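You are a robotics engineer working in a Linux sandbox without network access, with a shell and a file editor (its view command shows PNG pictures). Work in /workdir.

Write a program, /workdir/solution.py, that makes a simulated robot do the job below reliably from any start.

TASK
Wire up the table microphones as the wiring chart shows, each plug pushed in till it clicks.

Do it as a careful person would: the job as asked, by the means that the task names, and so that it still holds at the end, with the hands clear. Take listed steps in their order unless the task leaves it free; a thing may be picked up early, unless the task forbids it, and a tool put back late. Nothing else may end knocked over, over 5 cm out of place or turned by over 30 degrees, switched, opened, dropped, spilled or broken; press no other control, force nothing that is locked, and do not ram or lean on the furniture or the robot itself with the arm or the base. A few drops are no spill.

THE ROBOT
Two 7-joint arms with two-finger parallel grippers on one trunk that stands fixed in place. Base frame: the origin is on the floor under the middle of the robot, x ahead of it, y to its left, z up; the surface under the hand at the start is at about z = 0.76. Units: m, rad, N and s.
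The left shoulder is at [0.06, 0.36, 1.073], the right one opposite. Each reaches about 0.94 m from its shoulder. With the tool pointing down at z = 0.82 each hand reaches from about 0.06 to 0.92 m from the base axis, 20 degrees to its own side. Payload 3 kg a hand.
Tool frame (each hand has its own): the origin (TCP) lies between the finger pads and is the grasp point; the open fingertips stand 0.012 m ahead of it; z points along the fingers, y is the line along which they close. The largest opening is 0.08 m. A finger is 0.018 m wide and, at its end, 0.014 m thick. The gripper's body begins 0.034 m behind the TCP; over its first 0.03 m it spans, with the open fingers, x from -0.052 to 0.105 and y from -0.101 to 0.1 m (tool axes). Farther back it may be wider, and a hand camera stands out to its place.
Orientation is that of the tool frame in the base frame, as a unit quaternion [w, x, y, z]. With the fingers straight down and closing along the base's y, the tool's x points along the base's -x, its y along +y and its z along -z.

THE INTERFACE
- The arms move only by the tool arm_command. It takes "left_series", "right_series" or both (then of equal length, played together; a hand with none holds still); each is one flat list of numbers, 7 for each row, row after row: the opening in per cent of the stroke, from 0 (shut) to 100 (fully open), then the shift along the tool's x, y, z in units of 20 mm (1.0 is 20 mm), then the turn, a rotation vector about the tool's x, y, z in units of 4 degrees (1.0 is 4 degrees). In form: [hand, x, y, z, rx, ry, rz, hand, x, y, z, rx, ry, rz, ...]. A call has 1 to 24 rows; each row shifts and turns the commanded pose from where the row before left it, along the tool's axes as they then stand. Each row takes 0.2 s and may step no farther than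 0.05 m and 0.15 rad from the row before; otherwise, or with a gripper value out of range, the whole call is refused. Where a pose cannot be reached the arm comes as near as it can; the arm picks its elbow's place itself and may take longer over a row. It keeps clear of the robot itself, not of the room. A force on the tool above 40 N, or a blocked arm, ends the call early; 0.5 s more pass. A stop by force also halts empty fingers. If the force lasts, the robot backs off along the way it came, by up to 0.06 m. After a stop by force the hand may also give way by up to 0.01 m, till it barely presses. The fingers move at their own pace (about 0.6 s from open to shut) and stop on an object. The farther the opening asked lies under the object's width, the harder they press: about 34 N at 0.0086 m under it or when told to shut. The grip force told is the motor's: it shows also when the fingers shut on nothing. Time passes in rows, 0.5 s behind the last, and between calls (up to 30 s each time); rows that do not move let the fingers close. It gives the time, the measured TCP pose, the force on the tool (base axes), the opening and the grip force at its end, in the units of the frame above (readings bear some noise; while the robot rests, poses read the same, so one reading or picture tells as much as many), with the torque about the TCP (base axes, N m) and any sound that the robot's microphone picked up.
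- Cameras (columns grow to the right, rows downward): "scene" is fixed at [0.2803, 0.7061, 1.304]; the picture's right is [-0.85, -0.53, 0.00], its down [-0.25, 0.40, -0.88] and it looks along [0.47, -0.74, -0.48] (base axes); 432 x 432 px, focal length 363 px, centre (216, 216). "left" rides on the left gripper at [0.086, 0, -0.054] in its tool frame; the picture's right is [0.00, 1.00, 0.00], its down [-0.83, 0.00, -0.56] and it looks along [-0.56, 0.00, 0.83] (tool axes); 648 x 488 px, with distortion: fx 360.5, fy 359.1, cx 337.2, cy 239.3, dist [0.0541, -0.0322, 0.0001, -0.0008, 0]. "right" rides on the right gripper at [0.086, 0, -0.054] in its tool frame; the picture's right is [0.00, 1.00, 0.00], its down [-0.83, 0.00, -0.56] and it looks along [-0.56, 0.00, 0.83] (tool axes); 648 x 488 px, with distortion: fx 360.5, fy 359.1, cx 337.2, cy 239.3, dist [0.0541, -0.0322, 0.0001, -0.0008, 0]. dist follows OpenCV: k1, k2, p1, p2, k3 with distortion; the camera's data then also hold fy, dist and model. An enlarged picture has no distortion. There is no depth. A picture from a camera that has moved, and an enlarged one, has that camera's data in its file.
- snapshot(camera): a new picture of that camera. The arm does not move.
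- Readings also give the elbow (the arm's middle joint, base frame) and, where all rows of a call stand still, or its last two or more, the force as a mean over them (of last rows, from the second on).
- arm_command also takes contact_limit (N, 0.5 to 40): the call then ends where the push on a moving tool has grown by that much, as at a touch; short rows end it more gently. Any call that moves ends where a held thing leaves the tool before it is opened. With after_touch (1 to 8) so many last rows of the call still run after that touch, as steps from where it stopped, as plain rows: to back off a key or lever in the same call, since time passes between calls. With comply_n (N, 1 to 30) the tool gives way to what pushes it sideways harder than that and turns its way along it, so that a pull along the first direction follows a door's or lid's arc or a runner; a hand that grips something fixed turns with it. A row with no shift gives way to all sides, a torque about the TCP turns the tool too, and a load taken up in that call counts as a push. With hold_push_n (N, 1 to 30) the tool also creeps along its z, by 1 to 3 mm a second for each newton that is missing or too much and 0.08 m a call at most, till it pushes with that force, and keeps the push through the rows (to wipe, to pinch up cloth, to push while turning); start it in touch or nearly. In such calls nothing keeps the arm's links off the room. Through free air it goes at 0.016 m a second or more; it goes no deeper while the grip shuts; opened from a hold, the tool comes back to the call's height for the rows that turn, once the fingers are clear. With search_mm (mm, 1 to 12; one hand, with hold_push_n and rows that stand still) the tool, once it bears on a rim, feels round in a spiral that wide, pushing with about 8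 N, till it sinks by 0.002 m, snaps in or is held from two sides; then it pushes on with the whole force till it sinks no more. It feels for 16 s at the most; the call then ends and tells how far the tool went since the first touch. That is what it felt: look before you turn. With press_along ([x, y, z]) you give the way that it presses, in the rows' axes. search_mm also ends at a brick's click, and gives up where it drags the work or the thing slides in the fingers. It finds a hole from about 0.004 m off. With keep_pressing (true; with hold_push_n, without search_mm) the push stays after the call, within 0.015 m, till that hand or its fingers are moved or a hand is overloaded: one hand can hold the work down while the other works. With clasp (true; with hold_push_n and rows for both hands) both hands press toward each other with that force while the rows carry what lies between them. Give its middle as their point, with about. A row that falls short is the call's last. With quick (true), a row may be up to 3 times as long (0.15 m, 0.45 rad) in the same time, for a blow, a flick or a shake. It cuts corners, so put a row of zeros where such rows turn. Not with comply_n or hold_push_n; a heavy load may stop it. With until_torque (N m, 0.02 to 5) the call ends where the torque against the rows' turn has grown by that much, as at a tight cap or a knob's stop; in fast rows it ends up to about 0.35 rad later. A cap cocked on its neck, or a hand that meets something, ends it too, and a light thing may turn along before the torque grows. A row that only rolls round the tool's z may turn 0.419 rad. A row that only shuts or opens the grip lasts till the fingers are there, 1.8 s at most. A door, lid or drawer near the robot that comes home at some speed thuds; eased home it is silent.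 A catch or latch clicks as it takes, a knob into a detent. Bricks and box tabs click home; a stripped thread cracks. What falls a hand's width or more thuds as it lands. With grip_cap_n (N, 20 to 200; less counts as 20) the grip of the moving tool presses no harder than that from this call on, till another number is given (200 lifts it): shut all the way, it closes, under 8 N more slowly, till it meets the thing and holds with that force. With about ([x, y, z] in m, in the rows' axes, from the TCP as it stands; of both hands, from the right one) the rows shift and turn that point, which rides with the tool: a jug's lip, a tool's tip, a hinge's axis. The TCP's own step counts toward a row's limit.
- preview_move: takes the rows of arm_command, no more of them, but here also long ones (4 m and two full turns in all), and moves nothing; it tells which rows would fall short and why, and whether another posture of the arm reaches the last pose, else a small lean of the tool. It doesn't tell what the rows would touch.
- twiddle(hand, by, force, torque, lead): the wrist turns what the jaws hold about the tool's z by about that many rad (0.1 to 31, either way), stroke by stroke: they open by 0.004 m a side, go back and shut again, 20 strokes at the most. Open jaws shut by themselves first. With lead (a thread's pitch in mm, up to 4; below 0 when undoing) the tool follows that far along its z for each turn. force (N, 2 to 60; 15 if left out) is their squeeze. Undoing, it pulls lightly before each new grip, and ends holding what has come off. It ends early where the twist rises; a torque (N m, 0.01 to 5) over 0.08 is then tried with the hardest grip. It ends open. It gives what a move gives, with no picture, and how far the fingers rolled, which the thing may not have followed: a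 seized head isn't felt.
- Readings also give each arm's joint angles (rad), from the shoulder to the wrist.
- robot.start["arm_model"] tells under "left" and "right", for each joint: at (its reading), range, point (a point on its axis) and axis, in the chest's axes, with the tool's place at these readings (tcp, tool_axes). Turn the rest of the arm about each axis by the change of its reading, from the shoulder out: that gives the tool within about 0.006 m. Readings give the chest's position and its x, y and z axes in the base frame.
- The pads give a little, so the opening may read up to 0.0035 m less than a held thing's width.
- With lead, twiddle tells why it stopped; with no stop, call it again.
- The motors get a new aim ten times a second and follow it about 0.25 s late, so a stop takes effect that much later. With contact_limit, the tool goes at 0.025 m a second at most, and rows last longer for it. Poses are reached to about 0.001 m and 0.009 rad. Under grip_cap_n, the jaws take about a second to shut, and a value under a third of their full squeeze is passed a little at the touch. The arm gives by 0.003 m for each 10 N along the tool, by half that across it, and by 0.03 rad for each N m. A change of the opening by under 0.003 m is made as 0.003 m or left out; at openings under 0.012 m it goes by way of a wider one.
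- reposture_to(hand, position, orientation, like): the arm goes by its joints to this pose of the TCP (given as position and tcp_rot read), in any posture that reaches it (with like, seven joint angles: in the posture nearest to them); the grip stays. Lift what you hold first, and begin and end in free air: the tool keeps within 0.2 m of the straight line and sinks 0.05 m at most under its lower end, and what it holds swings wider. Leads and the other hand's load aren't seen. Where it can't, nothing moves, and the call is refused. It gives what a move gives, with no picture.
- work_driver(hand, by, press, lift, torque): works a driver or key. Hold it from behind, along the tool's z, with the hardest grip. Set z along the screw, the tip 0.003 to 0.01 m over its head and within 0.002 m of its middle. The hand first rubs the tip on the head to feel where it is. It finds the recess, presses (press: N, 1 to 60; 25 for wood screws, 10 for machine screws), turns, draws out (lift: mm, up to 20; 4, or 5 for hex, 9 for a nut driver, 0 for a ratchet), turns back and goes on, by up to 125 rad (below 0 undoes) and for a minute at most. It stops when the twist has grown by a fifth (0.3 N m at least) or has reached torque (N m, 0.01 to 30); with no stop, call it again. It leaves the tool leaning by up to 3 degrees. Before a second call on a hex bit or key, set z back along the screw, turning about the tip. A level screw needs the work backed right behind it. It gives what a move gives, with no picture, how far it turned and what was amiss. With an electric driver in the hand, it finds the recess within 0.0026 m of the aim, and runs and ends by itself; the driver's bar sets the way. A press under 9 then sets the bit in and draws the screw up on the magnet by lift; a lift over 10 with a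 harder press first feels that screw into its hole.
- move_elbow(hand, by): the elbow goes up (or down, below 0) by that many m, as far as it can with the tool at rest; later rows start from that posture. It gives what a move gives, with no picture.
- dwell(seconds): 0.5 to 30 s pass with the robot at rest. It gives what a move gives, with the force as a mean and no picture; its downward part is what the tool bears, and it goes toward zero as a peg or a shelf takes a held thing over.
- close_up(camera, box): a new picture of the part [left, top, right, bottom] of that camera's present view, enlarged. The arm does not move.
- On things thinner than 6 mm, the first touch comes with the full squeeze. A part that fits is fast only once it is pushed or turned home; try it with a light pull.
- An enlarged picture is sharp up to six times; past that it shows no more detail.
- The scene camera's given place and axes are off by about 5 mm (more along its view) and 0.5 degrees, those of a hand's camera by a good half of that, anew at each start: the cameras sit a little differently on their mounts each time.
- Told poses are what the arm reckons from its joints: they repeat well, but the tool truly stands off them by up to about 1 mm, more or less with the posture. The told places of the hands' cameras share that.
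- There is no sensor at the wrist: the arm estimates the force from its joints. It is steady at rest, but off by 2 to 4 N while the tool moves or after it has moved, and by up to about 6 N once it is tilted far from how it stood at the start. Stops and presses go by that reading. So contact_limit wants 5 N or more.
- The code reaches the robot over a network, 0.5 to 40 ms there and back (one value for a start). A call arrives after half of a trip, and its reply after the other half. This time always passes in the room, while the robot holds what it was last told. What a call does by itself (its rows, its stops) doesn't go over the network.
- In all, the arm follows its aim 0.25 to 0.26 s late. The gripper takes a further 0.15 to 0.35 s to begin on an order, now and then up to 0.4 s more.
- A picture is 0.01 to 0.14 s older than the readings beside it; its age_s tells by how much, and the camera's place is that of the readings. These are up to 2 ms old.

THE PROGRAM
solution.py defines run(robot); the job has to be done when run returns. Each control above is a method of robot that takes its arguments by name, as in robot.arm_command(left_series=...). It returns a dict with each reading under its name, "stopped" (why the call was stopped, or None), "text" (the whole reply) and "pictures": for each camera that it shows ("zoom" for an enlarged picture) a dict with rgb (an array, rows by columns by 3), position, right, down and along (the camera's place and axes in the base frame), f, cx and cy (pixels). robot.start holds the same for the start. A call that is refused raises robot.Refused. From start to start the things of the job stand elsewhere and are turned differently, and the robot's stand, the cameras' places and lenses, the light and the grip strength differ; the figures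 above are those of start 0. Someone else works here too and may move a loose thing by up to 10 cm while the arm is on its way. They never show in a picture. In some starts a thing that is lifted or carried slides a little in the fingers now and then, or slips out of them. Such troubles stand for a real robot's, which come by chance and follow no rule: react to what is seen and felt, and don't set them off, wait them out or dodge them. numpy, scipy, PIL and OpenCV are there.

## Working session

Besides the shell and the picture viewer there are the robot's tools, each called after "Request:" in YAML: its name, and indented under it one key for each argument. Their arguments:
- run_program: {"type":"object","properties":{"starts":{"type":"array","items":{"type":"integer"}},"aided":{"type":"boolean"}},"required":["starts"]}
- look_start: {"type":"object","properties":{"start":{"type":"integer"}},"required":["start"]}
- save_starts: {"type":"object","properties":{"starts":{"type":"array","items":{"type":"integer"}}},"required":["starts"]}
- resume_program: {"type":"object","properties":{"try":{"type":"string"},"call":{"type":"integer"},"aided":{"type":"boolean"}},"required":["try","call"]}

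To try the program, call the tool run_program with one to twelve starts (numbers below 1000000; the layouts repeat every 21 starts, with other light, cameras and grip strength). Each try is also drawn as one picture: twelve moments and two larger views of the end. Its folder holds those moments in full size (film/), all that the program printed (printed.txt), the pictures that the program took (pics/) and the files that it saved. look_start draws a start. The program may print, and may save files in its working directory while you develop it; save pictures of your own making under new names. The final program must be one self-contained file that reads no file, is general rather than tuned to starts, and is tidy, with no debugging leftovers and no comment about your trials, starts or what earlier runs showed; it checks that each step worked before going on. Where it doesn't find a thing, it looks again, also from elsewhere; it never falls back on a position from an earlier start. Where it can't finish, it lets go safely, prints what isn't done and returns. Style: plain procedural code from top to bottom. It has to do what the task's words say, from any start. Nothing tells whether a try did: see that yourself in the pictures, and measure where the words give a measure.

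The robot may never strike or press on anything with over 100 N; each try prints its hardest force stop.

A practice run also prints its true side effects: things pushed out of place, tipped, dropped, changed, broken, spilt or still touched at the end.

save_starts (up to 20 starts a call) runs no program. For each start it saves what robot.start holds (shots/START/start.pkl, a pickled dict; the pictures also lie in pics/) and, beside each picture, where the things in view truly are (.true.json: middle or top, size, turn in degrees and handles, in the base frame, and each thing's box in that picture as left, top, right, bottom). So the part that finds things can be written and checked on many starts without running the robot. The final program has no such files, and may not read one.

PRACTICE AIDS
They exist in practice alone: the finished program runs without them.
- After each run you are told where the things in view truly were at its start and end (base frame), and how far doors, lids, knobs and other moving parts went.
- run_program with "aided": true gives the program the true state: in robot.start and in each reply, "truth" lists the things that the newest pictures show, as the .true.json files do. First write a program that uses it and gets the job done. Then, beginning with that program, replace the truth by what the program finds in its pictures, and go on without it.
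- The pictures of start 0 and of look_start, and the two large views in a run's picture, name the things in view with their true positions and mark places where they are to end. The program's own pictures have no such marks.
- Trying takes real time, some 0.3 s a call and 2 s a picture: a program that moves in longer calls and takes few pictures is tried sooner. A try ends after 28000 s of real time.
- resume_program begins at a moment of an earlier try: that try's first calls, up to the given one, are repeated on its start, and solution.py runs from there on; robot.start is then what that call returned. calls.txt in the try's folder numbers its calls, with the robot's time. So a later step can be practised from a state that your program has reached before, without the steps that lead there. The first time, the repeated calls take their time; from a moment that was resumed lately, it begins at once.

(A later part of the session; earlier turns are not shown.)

```bash
cd /workdir; cat dev/short.sh; dev/short.sh '067_*' 200 | grep -v "^\[[0-9|c]*\] \(S[1-4] \|LINE\|USB\|REC\|call\|recorder\).*\(\*\|ok\)$"
```

```text
#!/bin/bash
# short.sh RUNGLOB : log without the plain successful steps
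python /workdir/dev/lg.py "$1" 2>/dev/null | sed -E 's/ \|side[0-9]+ -?[0-9]+,-?[0-9.]+,-?[0-9]+ sq[0-9]+:-?[0-9]+\/-?[0-9.]+\*$/ ok/; s/push ([-0-9]+:[-0-9]+ )*[-0-9]+:([-0-9]+)\*/p\2*/; s/ way[0-9]//; s/STOP\( the force on the tool passed its limit at ([0-9]+)\)/STOP\1/g; s/ sq[0-9]+:-?[0-9]+\/-?[0-9.]+( g[0-9]+)?//g' | grep -vE '^$|c[0-4] @[^ ]+( t[0-9.>]+)( ok| p[0-9]+\*)$' | cut -c1-${2:-170}
== 067_start107
[23|7|c16] CLEAR hoist red c8 .64,-.17,-86 L20 > .60,.14,-90 |laid [0.7, 0.256, -0.445] swing 10.0
[73|11|c43] CLEAR hoist white c10 .66,.24,86 L10t > .65,.40,90 |laid [-0.9, -1.2, 0.436] swing 89.5
[141|15|c67] rake c18 L .71,-.05 > .66,-.06
[229|25|c122] rake c12 L .69,.02 > .62,.03
[248|28|c132] LINE L30 c4 @.64,.12,72 t6.1 p11* |CROSS 0.641 -0.443 [['blue', [0.602, -0.238], [1, 1]], ['blue', [0.607, -0.522], [0, 0]]]
[302|38|c170] CLEAR hoist blue c7 .72,-.22,68 R10r > .70,-.81,-90 |laid [0.8, -1.4, 1.5] swing 10.0
[358|44|c202] CLEAR hoist blue c4 .66,-.56,-78 R20 > .61,-.71,-90 |laid [0.1, 1.8, -0.162] swing 10.0
[404|50|c229] hoist blue c10 .75,-.61,-92 R10r > .65,-.68,-90 |laid [1.2, 0.384, -0.505] swing 96.3
[532|65|c300] S2 IN R20 c7 @.63,-.38,-90 |hov 0.39 |landed 5.1 |landed 5.9 |landed 6.2
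[584|74|c335] S2 IN R10 c11 @.63,-.38,-92 |landed 6.3 |landed 6.5 |landed 6.5
[638|83|c370] rake c12 R .62,-.32 > .67,-.33
[1106|150|c718] recorder IN L20 c0 @.60,.39,80 t4.3 push 2:14 3:17 3:21 |SHOULDERS push 2:15 2:21 2:22 |TAP -2.1 25.0 True |END []
== 067_start113
[22|7|c16] CLEAR hoist red c8 .63,.12,82 L20 > .60,.48,90 |laid [-1.3, 0.212, 0.456] swing 161.5
[97|11|c39] CLEAR hoist white c8 .66,-.07,-87 L20 > .64,.09,-90 |laid [-2.0, 0.524, 0.0059] swing 14.7
[147|15|c65] rake c15 L .73,-.07 > .68,-.08
[165|18|c75] hoist blue c14 .70,-.16,-70 R10rt > .60,-.24,-90 |hov 0.38 |laid [-3.6, 1.4, -0.553] swing 139.8
[288|28|c133] S1 IN L30 c2 @.60,-.25,-112 t5.0>6.3 |side32 -0,0.6,-0 STOP40 |side33 8,2.6,-0 STOP40* |CROSS 0.71 -0.51 [['blue', [0.675, -0.342], [0, 0]], ['blue', [0.684, -0.652], [1, 1]]]
[381|40|c204] S1 OUT R20 c3 @.69,-.21,76 |sock 4,2,-2 t7.9 |side44 0,0.5,1* |CROSS 0.707 -0.511 [['blue', [0.675, -0.342], [0, 0]], ['blue', [0.684, -0.652], [1, 1]]]
[449|51|c255] S2 IN R20 c0 @.61,-.38,-90 t7.8 |side55 0,0.3,-1* |CROSS 0.708 -0.505 [['blue', [0.684, -0.651], [1, 1]], ['blue', [0.675, -0.342], [0, 0]]]
[514|62|c305] CLEAR hoist blue c9 .68,-.34,102 R10 > .60,-.87,-90 |laid [-2.2, -0.339, 0.894] swing 80.9
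[599|68|c338] hoist blue c9 .68,-.65,-98 R10 > .64,-.67,-90 |laid [-1.2, -0.355, 1.1] swing 63.2
[726|83|c410] S3 IN R20 c7 @.62,-.54,-96 |landed 7.5 |landed 7.7 |landed 7.6
[778|92|c445] S3 IN R10 c11 @.62,-.54,-96 |landed 7.8 |landed 7.8 |landed 7.7
[824|101|c478] rake c12 R .62,-.46 > .67,-.48
[1067|137|c657] call box USB L20 c1 @.61,.30,88 t1.6 push 5:16 6:14 9:12
[1149|149|c723] recorder IN L20 c0 @.59,.38,76 t4.2 p17* |END []
== 067_start120
 |CROSS 0.681 0.191 [['blue', [0.674, 0.101], [1, 1]], ['red', [0.673, 0.311], [0, 0]]] |CROSS 0.678 0.199 [['blue', [0.674, 0.101], [1, 1]], ['white', [0.666, 0.225], [0, 0]]] |CROSS 0.684 0.183 [['r
[38|14|c30] CLEAR hoist white c10 .67,.22,114 L10t > .62,.55,90 |hov 0.38 |laid [-0.8, -0.0038, -0.062] swing 117.3 |CROSS 0.68 0.179 [['blue', [0.675, 0.101], [1, 1]], ['red', [0.674, 0.31], [0, 0]]]
[113|21|c58] CLEAR hoist red c14 .70,-.02,-84 L10r > .60,.30,-90 |laid [1.0, 0.363, -0.285] swing 38.2
[221|33|c121] S1 IN L30 c2 @.68,.40,74 t3.6>3.5>6.3 |side37 -1,-0.7,-0* |CROSS 0.596 -0.321 [['blue', [0.598, -0.508], [1, 0]], ['blue', [0.565, -0.103], [1, 0]]]
[296|44|c175] CLEAR hoist blue c16 .67,-.20,58 R20 > .62,-.37,90 |laid [-0.8, -0.177, 0.132] swing 10.0 |heard: thud, thud |heard: thud, thud
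[339|50|c203] spares0/2
[358|59|c222] spares0/2 S1 OUT R20 c2 @.70,-.09,87 t5.7 |side63 -1,-0.5,-0 |side64 0,-1.3,4 STOP59*
[441|69|c282] spares0/2 S2 IN R20 c1 @.67,-.25,-80 t5.5>7.3 |side73 -2,-1.0,5 STOP49 |side74 f0.40 6,0.3,1*
[513|79|c336] NONE spares0/1
[540|88|c357] NONE spares0/1
[564|97|c376] spares0/1 rake c20 L .78,.76 > .73,.76
[599|102|c392] NONE spares0/1
[619|111|c411] NONE spares0/1
[641|120|c430] spares0/1 rake c20 L .77,.73 > .73,.76
[677|125|c448] NONE spares0/1
[697|134|c467] NONE spares0/1
[720|143|c486] spares0/1 rake c22 L .75,.75 > .79,.72
[754|148|c502] NONE spares0/1
[776|157|c521] NONE spares0/1
[800|166|c540] spares0/1 rake c23 L .76,.71 > .72,.74
[834|171|c556] NONE spares0/1
[856|180|c575] NONE spares0/1
[879|189|c594] spares0/1 rake c26 L .78,.75 > .74,.77
[914|194|c610] NONE spares0/1
[936|203|c629] NONE spares0/1
[960|212|c648] spares0/1 rake c26 L .78,.73 > .73,.76
[1000|217|c666] NONE spares0/1
[1022|226|c685] NONE spares0/1
[1040|231|c696] NONE spares0/1
[1063|240|c715] NONE spares0/1
[1086|249|c734] spares0/1 S4 IN R10 c17 @.76,-.10,-7 |hov 0.17
[1115|256|c748] NONE spares0/1
[1137|265|c767] NONE spares0/1
[1162|274|c786] spares0/1
[1180|278|c795] hoist white c8 .63,.22,-87 L20 > .67,.20,-90 |laid [0.9, 0.821, -0.653] swing 10.0
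[1406|317|c976] NONE spares0/1
[1431|326|c997] NONE spares0/1
[1453|335|c1016] spares0/1 rake c22 L .74,.75 > .79,.72
[1488|340|c1032] NONE spares0/1
[1509|349|c1051] NONE spares0/1
[1532|358|c1070] spares0/1 S3 IN R20 c20 @.76,-.09,-4 |hov 0.17
[1560|365|c1084] NONE spares0/1
[1582|374|c1103] NONE spares0/1
[1607|383|c1122] spares0/1 rake c23 L .76,.71 > .72,.75
[1645|388|c1140] NONE spares0/1
[1666|397|c1159] NONE spares0/1
[1689|406|c1178] spares0/1 S3 IN R30 c24 @.76,-.10,-7 |hov 0.17
[1715|413|c1192] NONE spares0/1
[1737|422|c1211] NONE spares0/1
[1759|431|c1230] spares0/1 rake c25 L .78,.75 > .73,.76
[1792|436|c1246] NONE spares0/1
[1814|445|c1265] NONE spares0/1
[1838|454|c1284] spares0/1
[1854|459|c1294] NONE spares0/1
[1877|468|c1313] NONE spares0/1
[1908|477|c1334] spares0/1 rake c23 L .77,.73 > .73,.76
[1943|482|c1350] NONE spares0/1
[1963|491|c1369] NONE spares0/1
[1987|500|c1388] spares0/1
[2019|509|c1408] NONE spares0/1
[2040|518|c1427] NONE spares0/1
[2063|527|c1446] spares0/1 rake c23 L .75,.75 > .79,.72
[2097|532|c1462] NONE spares0/1
[2118|541|c1481] NONE spares0/1
[2140|550|c1500] spares0/1 rake c25 L .76,.71 > .72,.74
[2175|555|c1516] NONE spares0/1
[2196|564|c1535] NONE spares0/1
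[2218|573|c1554] spares0/1 S3 IN R30b c28 @.76,-.10,-7 |hov 0.17
[2245|580|c1568] NONE spares0/1
[2267|589|c1587] NONE spares0/1
[2289|598|c1606] spares0/1
[2305|603|c1616] NONE spares0/1
[2329|612|c1635] NONE spares0/1
[2359|621|c1656] spares0/1 rake c25 L .78,.76 > .73,.76
[2392|626|c1672] NONE spares0/1
[2412|635|c1691] NONE spares0/1
[2434|644|c1710] spares0/1 rake c26 L .77,.73 > .73,.76
[2468|649|c1726] NONE spares0/1
[2488|658|c1745] NONE spares0/1
[2513|667|c1764] spares0/1 rake c27 L .75,.75 > .79,.72
[2548|672|c1780] NONE spares0/1
[2569|681|c1799] NONE spares0/1
[2590|690|c1818] spares0/1 rake c29 L .76,.71 > .72,.74
[2628|695|c1836] NONE spares0/1
[2650|704|c1855] NONE spares0/1
[2673|713|c1874] spares0/1 rake c31 L .78,.76 > .73,.76
[2708|718|c1890] NONE spares0/1
[2728|727|c1909] NONE spares0/1
[2750|736|c1928] spares0/1 S4 IN R10 c34 @.76,-.10,-6 |hov 0.15
[2776|743|c1942] NONE spares0/1
[2798|752|c1961] NONE spares0/1 |END ['seat 2 OUT', 'seat 3 IN', 'seat 3 OUT', 'seat 4 IN']
== 067_start54
[24|8|c18] CLEAR hoist red c9 .65,.41,67 L20 > .60,.67,90 |laid [0.8, 0.739, 0.794] swing 10.0
[70|13|c43] CLEAR hoist white c10 .67,.34,83 L10rt > .65,.61,90 |laid [-0.6, -0.294, 0.562] swing 31.2
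[127|18|c67] hoist blue c13 .76,.12,-80 L10r > .61,-.04,-90 |laid [-0.6, 0.0116, 0.0169] swing 55.8
[234|30|c125] S1 IN L20 c1 @.61,-.04,-107 t4.7>4.9>7.0 |side34 -0,-0.0,-1* |CROSS 0.712 -0.125 [['blue', [0.699, 0.0143], [1, 1]], ['blue', [0.739, -0.383], [0, 0]]]
[312|40|c181] CLEAR hoist blue c9 .74,-.38,-84 R10r > .65,-.61,-90 w15.7 |laid [-1.6, 1.3, -1.4] swing 67.0
[376|45|c207] hoist blue c9 .70,.01,92 R10r > .71,-.18,90 w15.7 |laid [-0.9, -2.0, -0.435] swing 83.0
[586|67|c326] hoist blue c7 .61,-.11,86 R20 > .70,-.15,90 |laid [-0.1, -0.457, -0.502] swing 10.0
[992|119|c617] REC L30 c4 @.60,.35,-88 t5.2 push 4:11 4:15 5:21 |SHOULDERS push 2:18 2:20 2:21 STOP70 |TAP -0.69 25.0 True
[1056|127|c678] recorder IN L20 c0 @.60,.60,83 |sock 3,0,-1 t5.9 p10* |END []
== 067_start56
[21|7|c16] CLEAR hoist white c5 .75,.41,93 L10t > .65,.51,90 |laid [-0.2, -1.3, 0.0001] swing 93.8
[92|11|c41] CLEAR hoist red c7 .60,.18,96 L10t > .70,.57,90 |laid [1.6, 0.092, -0.743] swing 118.5
[162|15|c65] rake c13 L .74,.05 > .67,.06
[222|24|c105] rake c6 L .71,-.08 > .67,-.10
[242|27|c115] S1 IN L20 c7 @.66,-.15,-100 |landed 8.0 t8.0 |side32 -0,0.1,-1* |CROSS 0.686 -0.399 [['blue', [0.649, -0.548], [0, 0]], ['blue', [0.683, -0.214], [1, 1]]]
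[330|39|c175] hoist blue c8 .62,-.12,94 R20 > .60,.18,90 |laid [0.5, 0.625, 1.0] swing 10.0 |CROSS 0.685 -0.392 [['blue', [0.649, -0.547], [0, 0]], ['blue', [0.682, -0.214], [1, 1]]]
[380|47|c205] S1 OUT L20 c3 @.59,-.15,-93 t5.6 |side51 -2,-1.0,1 |CROSS 0.685 -0.388 [['blue', [0.649, -0.548], [0, 0]], ['blue', [0.683, -0.214], [1, 1]]]
[458|58|c261] S2 IN R20 c0 @.60,.19,107 t8.7 |side62 1,0.5,-1* |CROSS 0.684 -0.392 [['blue', [0.682, -0.214], [1, 1]], ['blue', [0.649, -0.547], [0, 0]]]
[532|69|c315] CLEAR hoist blue c9 .65,-.55,-102 R10t > .60,-.74,-90 |laid [0.6, 2.0, -1.3] swing 66.4
[665|84|c390] rake c5 R .69,-.41 > .64,-.42
[921|118|c590] hoist white c9 .65,.17,-86 L20 > .61,-.11,-90 |laid [-1.3, -0.573, 1.6] swing 23.7
[1085|140|c703] recorder IN L20 c0 @.70,.52,63 t6.1 p11* |END []
== 067_start57
 |CROSS 0.681 0.231 [['blue', [0.674, 0.101], [1, 1]], ['red', [0.672, 0.31], [0, 0]]] |CROSS 0.678 0.199 [['blue', [0.674, 0.101], [1, 1]], ['white', [0.666, 0.223], [0, 0]]] |CROSS 0.686 0.186 [['re
[39|14|c30] CLEAR hoist red c19 .69,-.02,-87 L10r > .60,.30,-90 |laid [0.8, -0.273, 0.719] swing 36.9
[101|19|c57] S1 IN L20 c15 @.67,.10,-97 t7.1 |side23 -0,0.2,-3* |CROSS 0.715 0.075 [['blue', [0.778, 0.064], [0, 0]], ['white', [0.697, 0.233], [1, 1]]]
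[177|29|c106] LINE L30 c2 @.66,.32,80 t6.6 p13* |CROSS 0.596 -0.329 [['blue', [0.598, -0.509], [1, 0]], ['blue', [0.565, -0.106], [1, 0]]]
[226|39|c146] CLEAR hoist blue c15 .67,-.20,58 R20 > .62,-.37,90 |laid [-1.8, -1.0, -1.4] swing 10.0 |heard: thud, thud |heard: thud, thud
[276|45|c176] spares0/2
[437|72|c294] NONE spares0/1
[458|81|c313] NONE spares0/1
[479|90|c332] spares0/1 hoist blue c15 .75,-.00,-3 R10 > .61,-.53,-90 |hov 0.19
[499|96|c344] NONE spares0/1
[519|105|c363] NONE spares0/1
[540|114|c382] spares0/1 hoist blue c20 .75,-.00,-3 R10r > .61,-.53,-90 |hov 0.15
[563|120|c394] NONE spares0/1
[587|129|c413] NONE spares0/1
[615|138|c434] spares0/1 hoist blue c24 .75,-.00,-4 R20 > .60,-.53,-90 |hov 0.18
[637|144|c446] NONE spares0/1
[660|153|c465] NONE spares0/1
[684|162|c484] spares0/1 hoist blue c30 .75,-.00,-2 R10r > .60,-.53,-90 |hov 0.20
[708|168|c496] NONE spares0/1
[735|177|c517] NONE spares0/1
[760|186|c536] spares0/1 rake c51 R .68,-.03 > .67,.02
[788|191|c550] NONE spares0/1
[810|200|c569] spares0/1 hoist blue c27 .77,-.12,-167 R10t > .70,-.53,-90 |hov 0.11
[834|206|c582] NONE spares0/1
[856|215|c601] NONE spares0/1
[880|224|c620] spares0/1 rake c52 L .76,.14 > .72,.11
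[913|229|c637] NONE spares0/1
[935|238|c656] NONE spares0/1
[959|247|c675] spares0/1 rake c47 L .74,.08 > .73,.13
[994|252|c691] NONE spares0/1
[1015|261|c710] NONE spares0/1
[1038|270|c729] spares0/1 rake c48 R .75,-.05 > .71,-.11
[1066|275|c743] spares0/1
[1087|284|c762] spares0/1 S4 IN R30 c17 @.80,-.11,2 |hov 0.21
[1116|291|c777] spares0/1
[1138|300|c796] spares0/1 S4 IN R30b c21 @.80,-.11,2 |hov 0.21
[1169|307|c813] spares0/1
[1189|316|c832] spares0/1 S4 IN R30 c28 @.80,-.11,4 |hov 0.18
[1215|323|c847] spares0/1
[1235|332|c866] spares0/1 S4 IN R30b c31 @.80,-.11,3 |hov 0.21
[1261|339|c881] spares0/1
[1282|348|c900] spares0/1 S4 IN R30 c38 @.80,-.11,2 |hov 0.22
[1312|355|c917] spares0/1
[1333|364|c936] spares0/1 S4 IN R30b c42 @.80,-.11,4 |hov 0.18
[1361|371|c951] spares0/1
[1382|380|c970] spares0/1 rake c43 R .72,-.09 > .71,-.16
[1418|384|c986] hoist white c26 .76,-.11,-78 R10r > .60,.22,90 STOP40 |landed 45.5 STOP48 |landed 44.8 STOP40 |landed 44.9
[1462|391|c1017] hoist white c33 .76,-.11,-77 R10r > .60,.22,90 STOP40 |landed 46.0 STOP46 |landed 44.8 STOP40 |landed 44.9
[1504|398|c1048] rake c41 L .72,.17 > .67,.15
[1524|402|c1060] hoist white c42 .76,-.11,-77 R10r > .60,.22,90 STOP50 |landed 45.6 STOP49 |landed 45.1 STOP44 |landed 44.7
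[1568|409|c1091] rake c43 L .73,.10 > .68,.10
[1588|413|c1103] rake c47 L .74,-.03 > .63,-.05
[1610|417|c1115] hoist white c17 .68,-.14,-73 L20 > .67,.23,-90 |laid [-0.9, -0.296, 1.2] swing 47.7
[1834|455|c1276] spares0/1
[1856|464|c1297] spares0/1 S3 IN R30b c10 @.78,-.14,23 |hov 0.16
[1886|471|c1312] spares0/1
[1907|480|c1331] spares0/1 hoist blue c14 .78,-.14,23 R10r > .70,-.21,90 |hov 0.26
[1936|486|c1344] spares0/1
[1957|495|c1363] spares0/1 rake c18 R .73,-.13 > .73,-.18
[1986|500|c1377] spares0/1
[2007|509|c1396] spares0/1 S3 IN R30 c19 @.78,-.14,23 |hov 0.20
[2038|516|c1411] spares0/1
[2058|525|c1430] spares0/1 rake c18 R .70,-.14 > .70,-.19
[2093|530|c1445] spares0/1
[2114|539|c1464] spares0/1 hoist blue c21 .78,-.02,17 R20 > .70,-.73,-90 |hov 0.23
[2141|545|c1477] spares0/1
[2170|554|c1498] spares0/1 rake c26 R .72,-.17 > .61,-.19
[2195|559|c1512] spares0/1
[2216|568|c1531] spares0/1 S3 IN R30 c11 @.75,-.16,44 |sock -2,-4,2 |hov 0.19
[2246|575|c1546] spares0/1
[2267|584|c1565] spares0/1 rake c20 R .72,-.21 > .70,-.17
[2299|589|c1580] spares0/1
[2321|598|c1599] spares0/1 S3 IN R20 c10 @.74,-.14,28 |hov 0.24
[2352|605|c1614] spares0/1
[2372|614|c1633] spares0/1 S4 IN R10 c14 @.74,-.15,28 |hov 0.26
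[2404|621|c1648] spares0/1
[2426|630|c1667] spares0/1 rake c16 L .65,-.20 > .66,-.15
[2462|635|c1682] spares0/1
[2486|644|c1703] spares0/1 rake c17 R .68,-.15 > .69,-.22
[2522|649|c1718] spares0/1
[2543|658|c1737] spares0/1 S4 IN R20 c9 @.70,-.21,44 |hov 0.23
[2570|665|c1752] spares0/1
[2592|674|c1771] spares0/1 S4 IN R10 c13 @.71,-.21,44 |hov 0.28 |landed 21.9 |hov 0.26
[2626|682|c1793] spares0/1
[2647|691|c1812] NONE spares0/1
[2670|700|c1831] spares0/1 S4 IN R20 c6 @.71,-.20,46 |hov 0.21
[2690|707|c1845] spares0/1
[2709|716|c1864] spares0/1 rake c17 R .64,-.16 > .69,-.18
[2737|721|c1879] spares0/1
[2756|730|c1898] spares0/1 rake c18 R .68,-.22 > .70,-.26
[2782|735|c1912] spares0/1
[2803|744|c1931] spares0/1 rake c19 R .67,-.26 > .67,-.21
[2834|749|c1946] spares0/1
[2861|758|c1966] spares0/1
[2884|767|c1987] spares0/1 hoist blue c10 .71,-.19,28 R10t > .61,-.27,90 |hov 0.03
[2921|773|c2002] spares0/1
[2940|782|c2021] spares0/1 S3 IN R20 c15 @.71,-.19,27 |sock -5,-19,8 |hov 0.20
[2970|789|c2036] spares0/1
[2991|798|c2055] spares0/1 rake c16 R .66,-.23 > .64,-.19
[3028|803|c2072] spares0/1
[3047|812|c2091] spares0/1 rake c17 R .63,-.19 > .65,-.24
[3081|817|c2106] spares0/1
[3101|826|c2125] spares0/1 rake c17 L .61,-.19 > .65,-.20
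[3135|831|c2140] spares0/1
[3162|840|c2161] spares0/1 rake c18 R .69,-.23 > .66,-.19
[3195|845|c2176] spares0/1
[3214|854|c2195] spares0/1 S3 IN R20 c10 @.70,-.17,17 |hov 0.22
[3244|861|c2210] spares0/1
[3265|870|c2229] spares0/1 S3 IN R10 c14 @.70,-.17,17 |hov 0.28 STOP57 |landed 47.2 |hov 0.29 STOP49 |landed 48.1 |hov 0.28 STOP54 |landed 47.4
[3316|879|c2263] spares0/1
[3338|888|c2282] spares0/1 S3 IN R30 c17 @.70,-.17,18 |hov 0.20
[3368|895|c2297] spares0/1
[3389|904|c2316] spares0/1 rake c20 L .59,-.15 > .64,-.16
[3425|909|c2331] spares0/1
[3448|918|c2352] spares0/1 rake c14 L .61,-.16 > .66,-.16
[3482|923|c2367] spares0/1
[3500|932|c2386] spares0/1 rake c16 L .62,-.11 > .66,-.13
[3534|937|c2401] spares0/1
[3558|946|c2422] spares0/1 rake c17 L .61,-.22 > .63,-.18
[3595|951|c2437] spares0/1
[3619|960|c2458] spares0/1 rake c18 L .61,-.09 > .67,-.13
[3656|965|c2473] spares0/1
[3675|974|c2492] spares0/1 rake c19 L .62,-.13 > .67,-.13
[3710|979|c2507] spares0/1
[3729|988|c2526] spares0/1 S4 IN R30b c20 @.70,-.17,24 |hov 0.16
[3760|995|c2541] spares0/1
[3784|1004|c2562] spares0/1 rake c21 R .67,-.17 > .69,-.25
[3816|1009|c2576] spares0/1
[3836|1018|c2595] spares0/1 hoist blue c22 .76,-.06,26 R20 > .61,-.27,90 |hov 0.16
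[3867|1024|c2608] spares0/1
[3887|1033|c2627] spares0/1 rake c24 R .65,-.21 > .65,-.16
[3921|1038|c2642] spares0/1
[3940|1047|c2661] spares0/1 S4 IN R20 c9 @.71,-.14,14 |hov 0.27 STOP59 |landed 43.4 |hov 0.28 STOP66 |landed 46.2 |hov 0.25 |END ['seat 2 OUT', 'seat 3 IN', 'seat 3 OUT', 'seat 4 IN']
== 067_start58
 |CROSS 0.71 0.219 [['blue', [0.705, 0.365], [0, 0]], ['white', [0.657, 0.401], [1, 1]]]
[33|10|c22] CLEAR hoist red c5 .68,.00,-88 L20 > .60,.35,-90 |laid [1.0, 1.7, -0.775] swing 33.5 |CROSS 0.711 0.214 [['blue', [0.705, 0.365], [0, 0]], ['white', [0.657, 0.401], [1, 1]]]
[100|17|c54] CLEAR hoist blue c11 .71,.04,-87 L10r > .64,-.15,-90 w15.7 |laid [0.9, 0.761, -0.483] swing 55.6
[159|22|c78] CLEAR hoist white c5 .66,.40,100 L10rt > .65,.60,90 |hov 0.42 w15.7 STOP( the held thing left the tool; the commanded )
[184|27|c98] CLEAR hoist white c5 .65,.41,107 L10rt > .65,.60,90 |hov 0.38 w15.7 |laid [-1.2, 0.103, 0.301] swing 79.9
[293|39|c154] S1 IN L30b c2 @.64,-.05,-88 t5.3>6.2 |side43 -1,-0.5,-2* |CROSS 0.723 -0.318 [['blue', [0.711, -0.372], [0, 0]], ['blue', [0.709, -0.146], [1, 1]]]
[369|49|c206] hoist blue c18 .71,-.37,-102 R10t > .65,-.31,-90 w15.4 |laid [1.1, 0.746, -0.062] swing 95.2
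[569|70|c322] CLEAR hoist blue c8 .60,-.43,-88 R20 > .60,-.64,-90 |laid [-1.0, 1.3, -0.504] swing 10.0
[875|108|c542] USB L30 c4 @.65,.28,-87 t2.8 p12* STOP(stopped left SHORT 1 (row 1: joint 5, 6 at it)
[999|129|c642] recorder IN L20 c0 @.60,.62,80 t5.9 p10* |END []
== 067_start72
 |CROSS 0.663 -0.0264 [['blue', [0.696, 0.171], [1, 1]], ['red', [0.625, 0.11], [0, 0]]] |CROSS 0.69 0.099 [['blue', [0.696, 0.171], [0, 0]], ['white', [0.644, 0.215], [1, 0]]]
[32|11|c24] CLEAR hoist red c6 .63,.11,103 L10t > .60,.52,90 |laid [-1.0, 0.373, 0.641] swing 164.9 |CROSS 0.69 0.113 [['blue', [0.697, 0.172], [0, 0]], ['white', [0.758, -0.095], [0, 1]]]
[105|17|c49] CLEAR hoist blue c7 .70,.17,80 L20 > .71,.45,90 |laid [0.5, 1.9, 1.2] swing 127.5
[172|21|c71] CLEAR hoist white c10 .64,.21,110 L10t > .65,.45,90 |laid [2.1, -0.074, -0.06] swing 116.6
[282|31|c122] S1 IN L20 c1 @.69,.32,82 t8.8 |side35 2,0.1,-1* |CROSS 0.742 -0.366 [['blue', [0.742, -0.528], [1, 1]], ['blue', [0.695, -0.595], [0, 0]]]
[356|42|c173] CLEAR hoist blue c7 .69,-.59,-100 R10r > .65,-.76,-90 w15.7 |laid [0.0, -1.4, 1.5] swing 85.5
[423|48|c199] hoist blue c10 .75,-.20,86 R10r > .69,-.31,90 w15.9 |laid [0.9, -0.428, 1.3] swing 77.0
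[1007|124|c608] recorder IN L20 c0 @.61,.46,103 t4.6 p16* |END []
```

```bash
cd /workdir; sed -n 1,8p runs/067_start57/log.txt | cut -c1-200; grep -A8 "hoist blue c15 0.67" runs/067_start57/log.txt | cut -c1-200; python3 - <<'EOF'
import glob,re,ast,collections
for d in sorted(glob.glob('/workdir/runs/0[4-6][0-9]_start*')):
    n=int(d.split('/')[-1][:3])
    if n not in (46,47,50,57,61,62,63,67): continue
    try: L=open(d+'/log.txt').read().split('\n')
    except: continue
    miss=collections.Counter(); out=[]; run=0
    for i,l in enumerate(L):
        m=re.match(r"\[\d+\|(\d+)\|c\d+\] SCAN (\[.*?\]) (\[.*?\]) (\d) (\d) (.*)",l)
        if not m: continue
        pair=ast.literal_eval(m[2])[0]; leads=ast.literal_eval(m[6])
        nxt=[]
        for x in L[i+1:]:
            if 'SCAN' in x: break
            nxt.append(x)
        nxt='\n'.join(nxt)
        if 'STEP' not in nxt: miss[pair]+=1; run+=1
        else:
            if run>0 and leads: out.append(f"m{run}c{leads[0][0]}{'h' if leads[0][1]==0 else ''}{'G' if 'gripped' in nxt else 'R' if 'STEP rake' in nxt else '-'}")
            run=0
    if miss: print(d.split('/')[-1], 'OK' if 'END []' in L[-2] else 'FAIL', dict(miss), ' '.join(out[:14]))
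EOF
```

```text
[33|10|c22]   CROSS 0.681 0.231 [['blue', [0.674, 0.101], [1, 1]], ['red', [0.672, 0.31], [0, 0]]]
[36|12|c26]   CROSS 0.678 0.199 [['blue', [0.674, 0.101], [1, 1]], ['white', [0.666, 0.223], [0, 0]]]
[39|14|c30]   CROSS 0.686 0.186 [['red', [0.672, 0.31], [1, 0]], ['white', [0.666, 0.223], [0, 1]]]
[39|14|c30] SCAN ['control LINE', 'seat 1 IN'] [] 2 2 [[10, 26, 2], [15, 21, 1], [2, 34, 1]]
[39|14|c30]   CLEAR
[39|14|c30]  STEP hoist red c19 0.69,-0.02,-87 L10r > 0.60,0.30,-90 of [[18.8, 'lead'], [18.8, 'lead'], [18.8, 'lead'], [18.8, 'lead']]
[45|15|c32]   hover left red fit 0.556 [-1.6, 2.2] 1.6
[50|15|c37]   gripped 0.0122 [-0.126, -0.0, 14.9] [[0.69, -0.0125, 0.781], -85.0, 10.3, 10.1] [1.2, -1.0, 2.4]
[226|39|c146]  STEP hoist blue c15 0.67,-0.20,58 R20 > 0.62,-0.37,90 of [[15.0, 'lead'], [17.8, 'lead']]
[233|40|c148]   hover right blue fit 0.597 [-1.3, 0.283] -0.544
[239|40|c154]   gripped 0.0152 [-0.143, -0.0, 14.3] [[0.662, -0.202, 0.78], 57.9, 20.1, -0.174] [1.1, -0.2, 2.2]
[257|40|c160]   laid [-1.8, -1.0, -1.4] swing 10.0
[258|40|c161]    heard: thud, thud
[262|40|c164]    heard: thud, thud
[266|41|c166]   UNWIND right [0.176, 0.71, -0.777, 1.4, 0.318, 1.5, -0.602] [[0.656, -0.622, 1.0], 0.0, -17.9, 0.0]
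[276|45|c176] SCAN ['seat 1 OUT', 'seat 2 IN'] [] 0 2 [[2, 34, 0]]
[298|54|c195] SCAN ['seat 1 OUT', 'seat 2 IN'] [] 0 2 [[2, 52, 0]]
046_start70 OK {'control LINE': 5, 'seat 1 OUT': 4, 'seat 2 OUT': 3, 'seat 3 OUT': 2, 'control USB': 2, 'control REC': 2} 
046_start80 FAIL {'control LINE': 3} 
046_start87 OK {'control LINE': 6, 'seat 1 OUT': 2, 'seat 2 OUT': 3, 'seat 3 OUT': 2, 'control USB': 4, 'control REC': 2} 
046_start90 FAIL {'control LINE': 6, 'seat 1 OUT': 3, 'seat 2 OUT': 4, 'seat 3 OUT': 2, 'control USB': 13} 
046_start94 FAIL {'control LINE': 4} 
046_start99 OK {'control LINE': 6, 'seat 1 OUT': 3, 'seat 2 OUT': 3, 'seat 3 OUT': 2, 'control USB': 3, 'control REC': 2} 
047_start101 FAIL {'control LINE': 5, 'seat 1 OUT': 2, 'seat 2 OUT': 3, 'seat 3 OUT': 2, 'control USB': 60, 'control REC': 2} 
047_start108 OK {'control LINE': 4, 'seat 1 OUT': 2, 'seat 2 OUT': 3, 'seat 3 OUT': 2, 'control USB': 3, 'control REC': 3} 
047_start111 FAIL {'control LINE': 11, 'seat 1 OUT': 3, 'seat 2 OUT': 4, 'seat 3 OUT': 3, 'control USB': 26, 'control REC': 2} 
047_start115 OK {'control LINE': 6, 'seat 1 OUT': 3, 'seat 2 OUT': 3, 'seat 3 OUT': 2, 'control USB': 2, 'control REC': 3} 
047_start74 OK {'control LINE': 5, 'seat 1 OUT': 3, 'seat 2 OUT': 4, 'seat 3 OUT': 2, 'control USB': 12, 'control REC': 3} 
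047_start75 OK {'control LINE': 6, 'seat 1 OUT': 8, 'seat 2 OUT': 5, 'seat 3 OUT': 2, 'control USB': 2, 'control REC': 2} 
047_start77 OK {'control LINE': 6, 'seat 1 OUT': 2, 'seat 2 OUT': 4, 'seat 3 OUT': 3, 'control USB': 3, 'control REC': 2} 
047_start79 OK {'control LINE': 13, 'seat 1 OUT': 4, 'seat 2 OUT': 10, 'seat 3 OUT': 2, 'control USB': 3, 'control REC': 2} 
057_start105 FAIL {'control USB': 1, 'control REC': 9} m1c1G
057_start114 OK {'seat 3 OUT': 18} m2c7hR m2c7hR m2c2G m2c69R m2c8hR m2c71- m2c8hR m2c62- m2c8hR
057_start143 FAIL {'control USB': 12, 'control REC': 31} m3c3G m2c22hR m2c6hR m1c31- m1c29R m2c5- m2c71- m1c49- m1c43R m1c34R m5c14h- m2c59- m2c62- m2c53-
061_start34 OK {'control LINE': 3} m3c2G
062_start31 OK {'seat 1 OUT': 1} m1c4-
063_start36 FAIL {'seat 2 OUT': 1, 'seat 3 OUT': 15} m1c4G m2c51G m3c3G m2c69R m2c71-
067_start120 FAIL {'seat 1 OUT': 1, 'seat 2 OUT': 36, 'seat 3 OUT': 24} m1c3G m2c16hR m2c23hR m2c19hR m2c19hR m2c18hR m2c19hR m4c16h- m3c2G m2c19hR m2c17h- m2c22hR m2c17h- m2c22hR
067_start57 FAIL {'seat 1 OUT': 1, 'seat 2 OUT': 33, 'seat 3 OUT': 32} m1c2G m2c17h- m2c18h- m2c17h- m2c17h- m2c16hR m1c46- m2c65R m2c67R m2c5hR m1c14- m1c15- m1c14- m1c14-
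```

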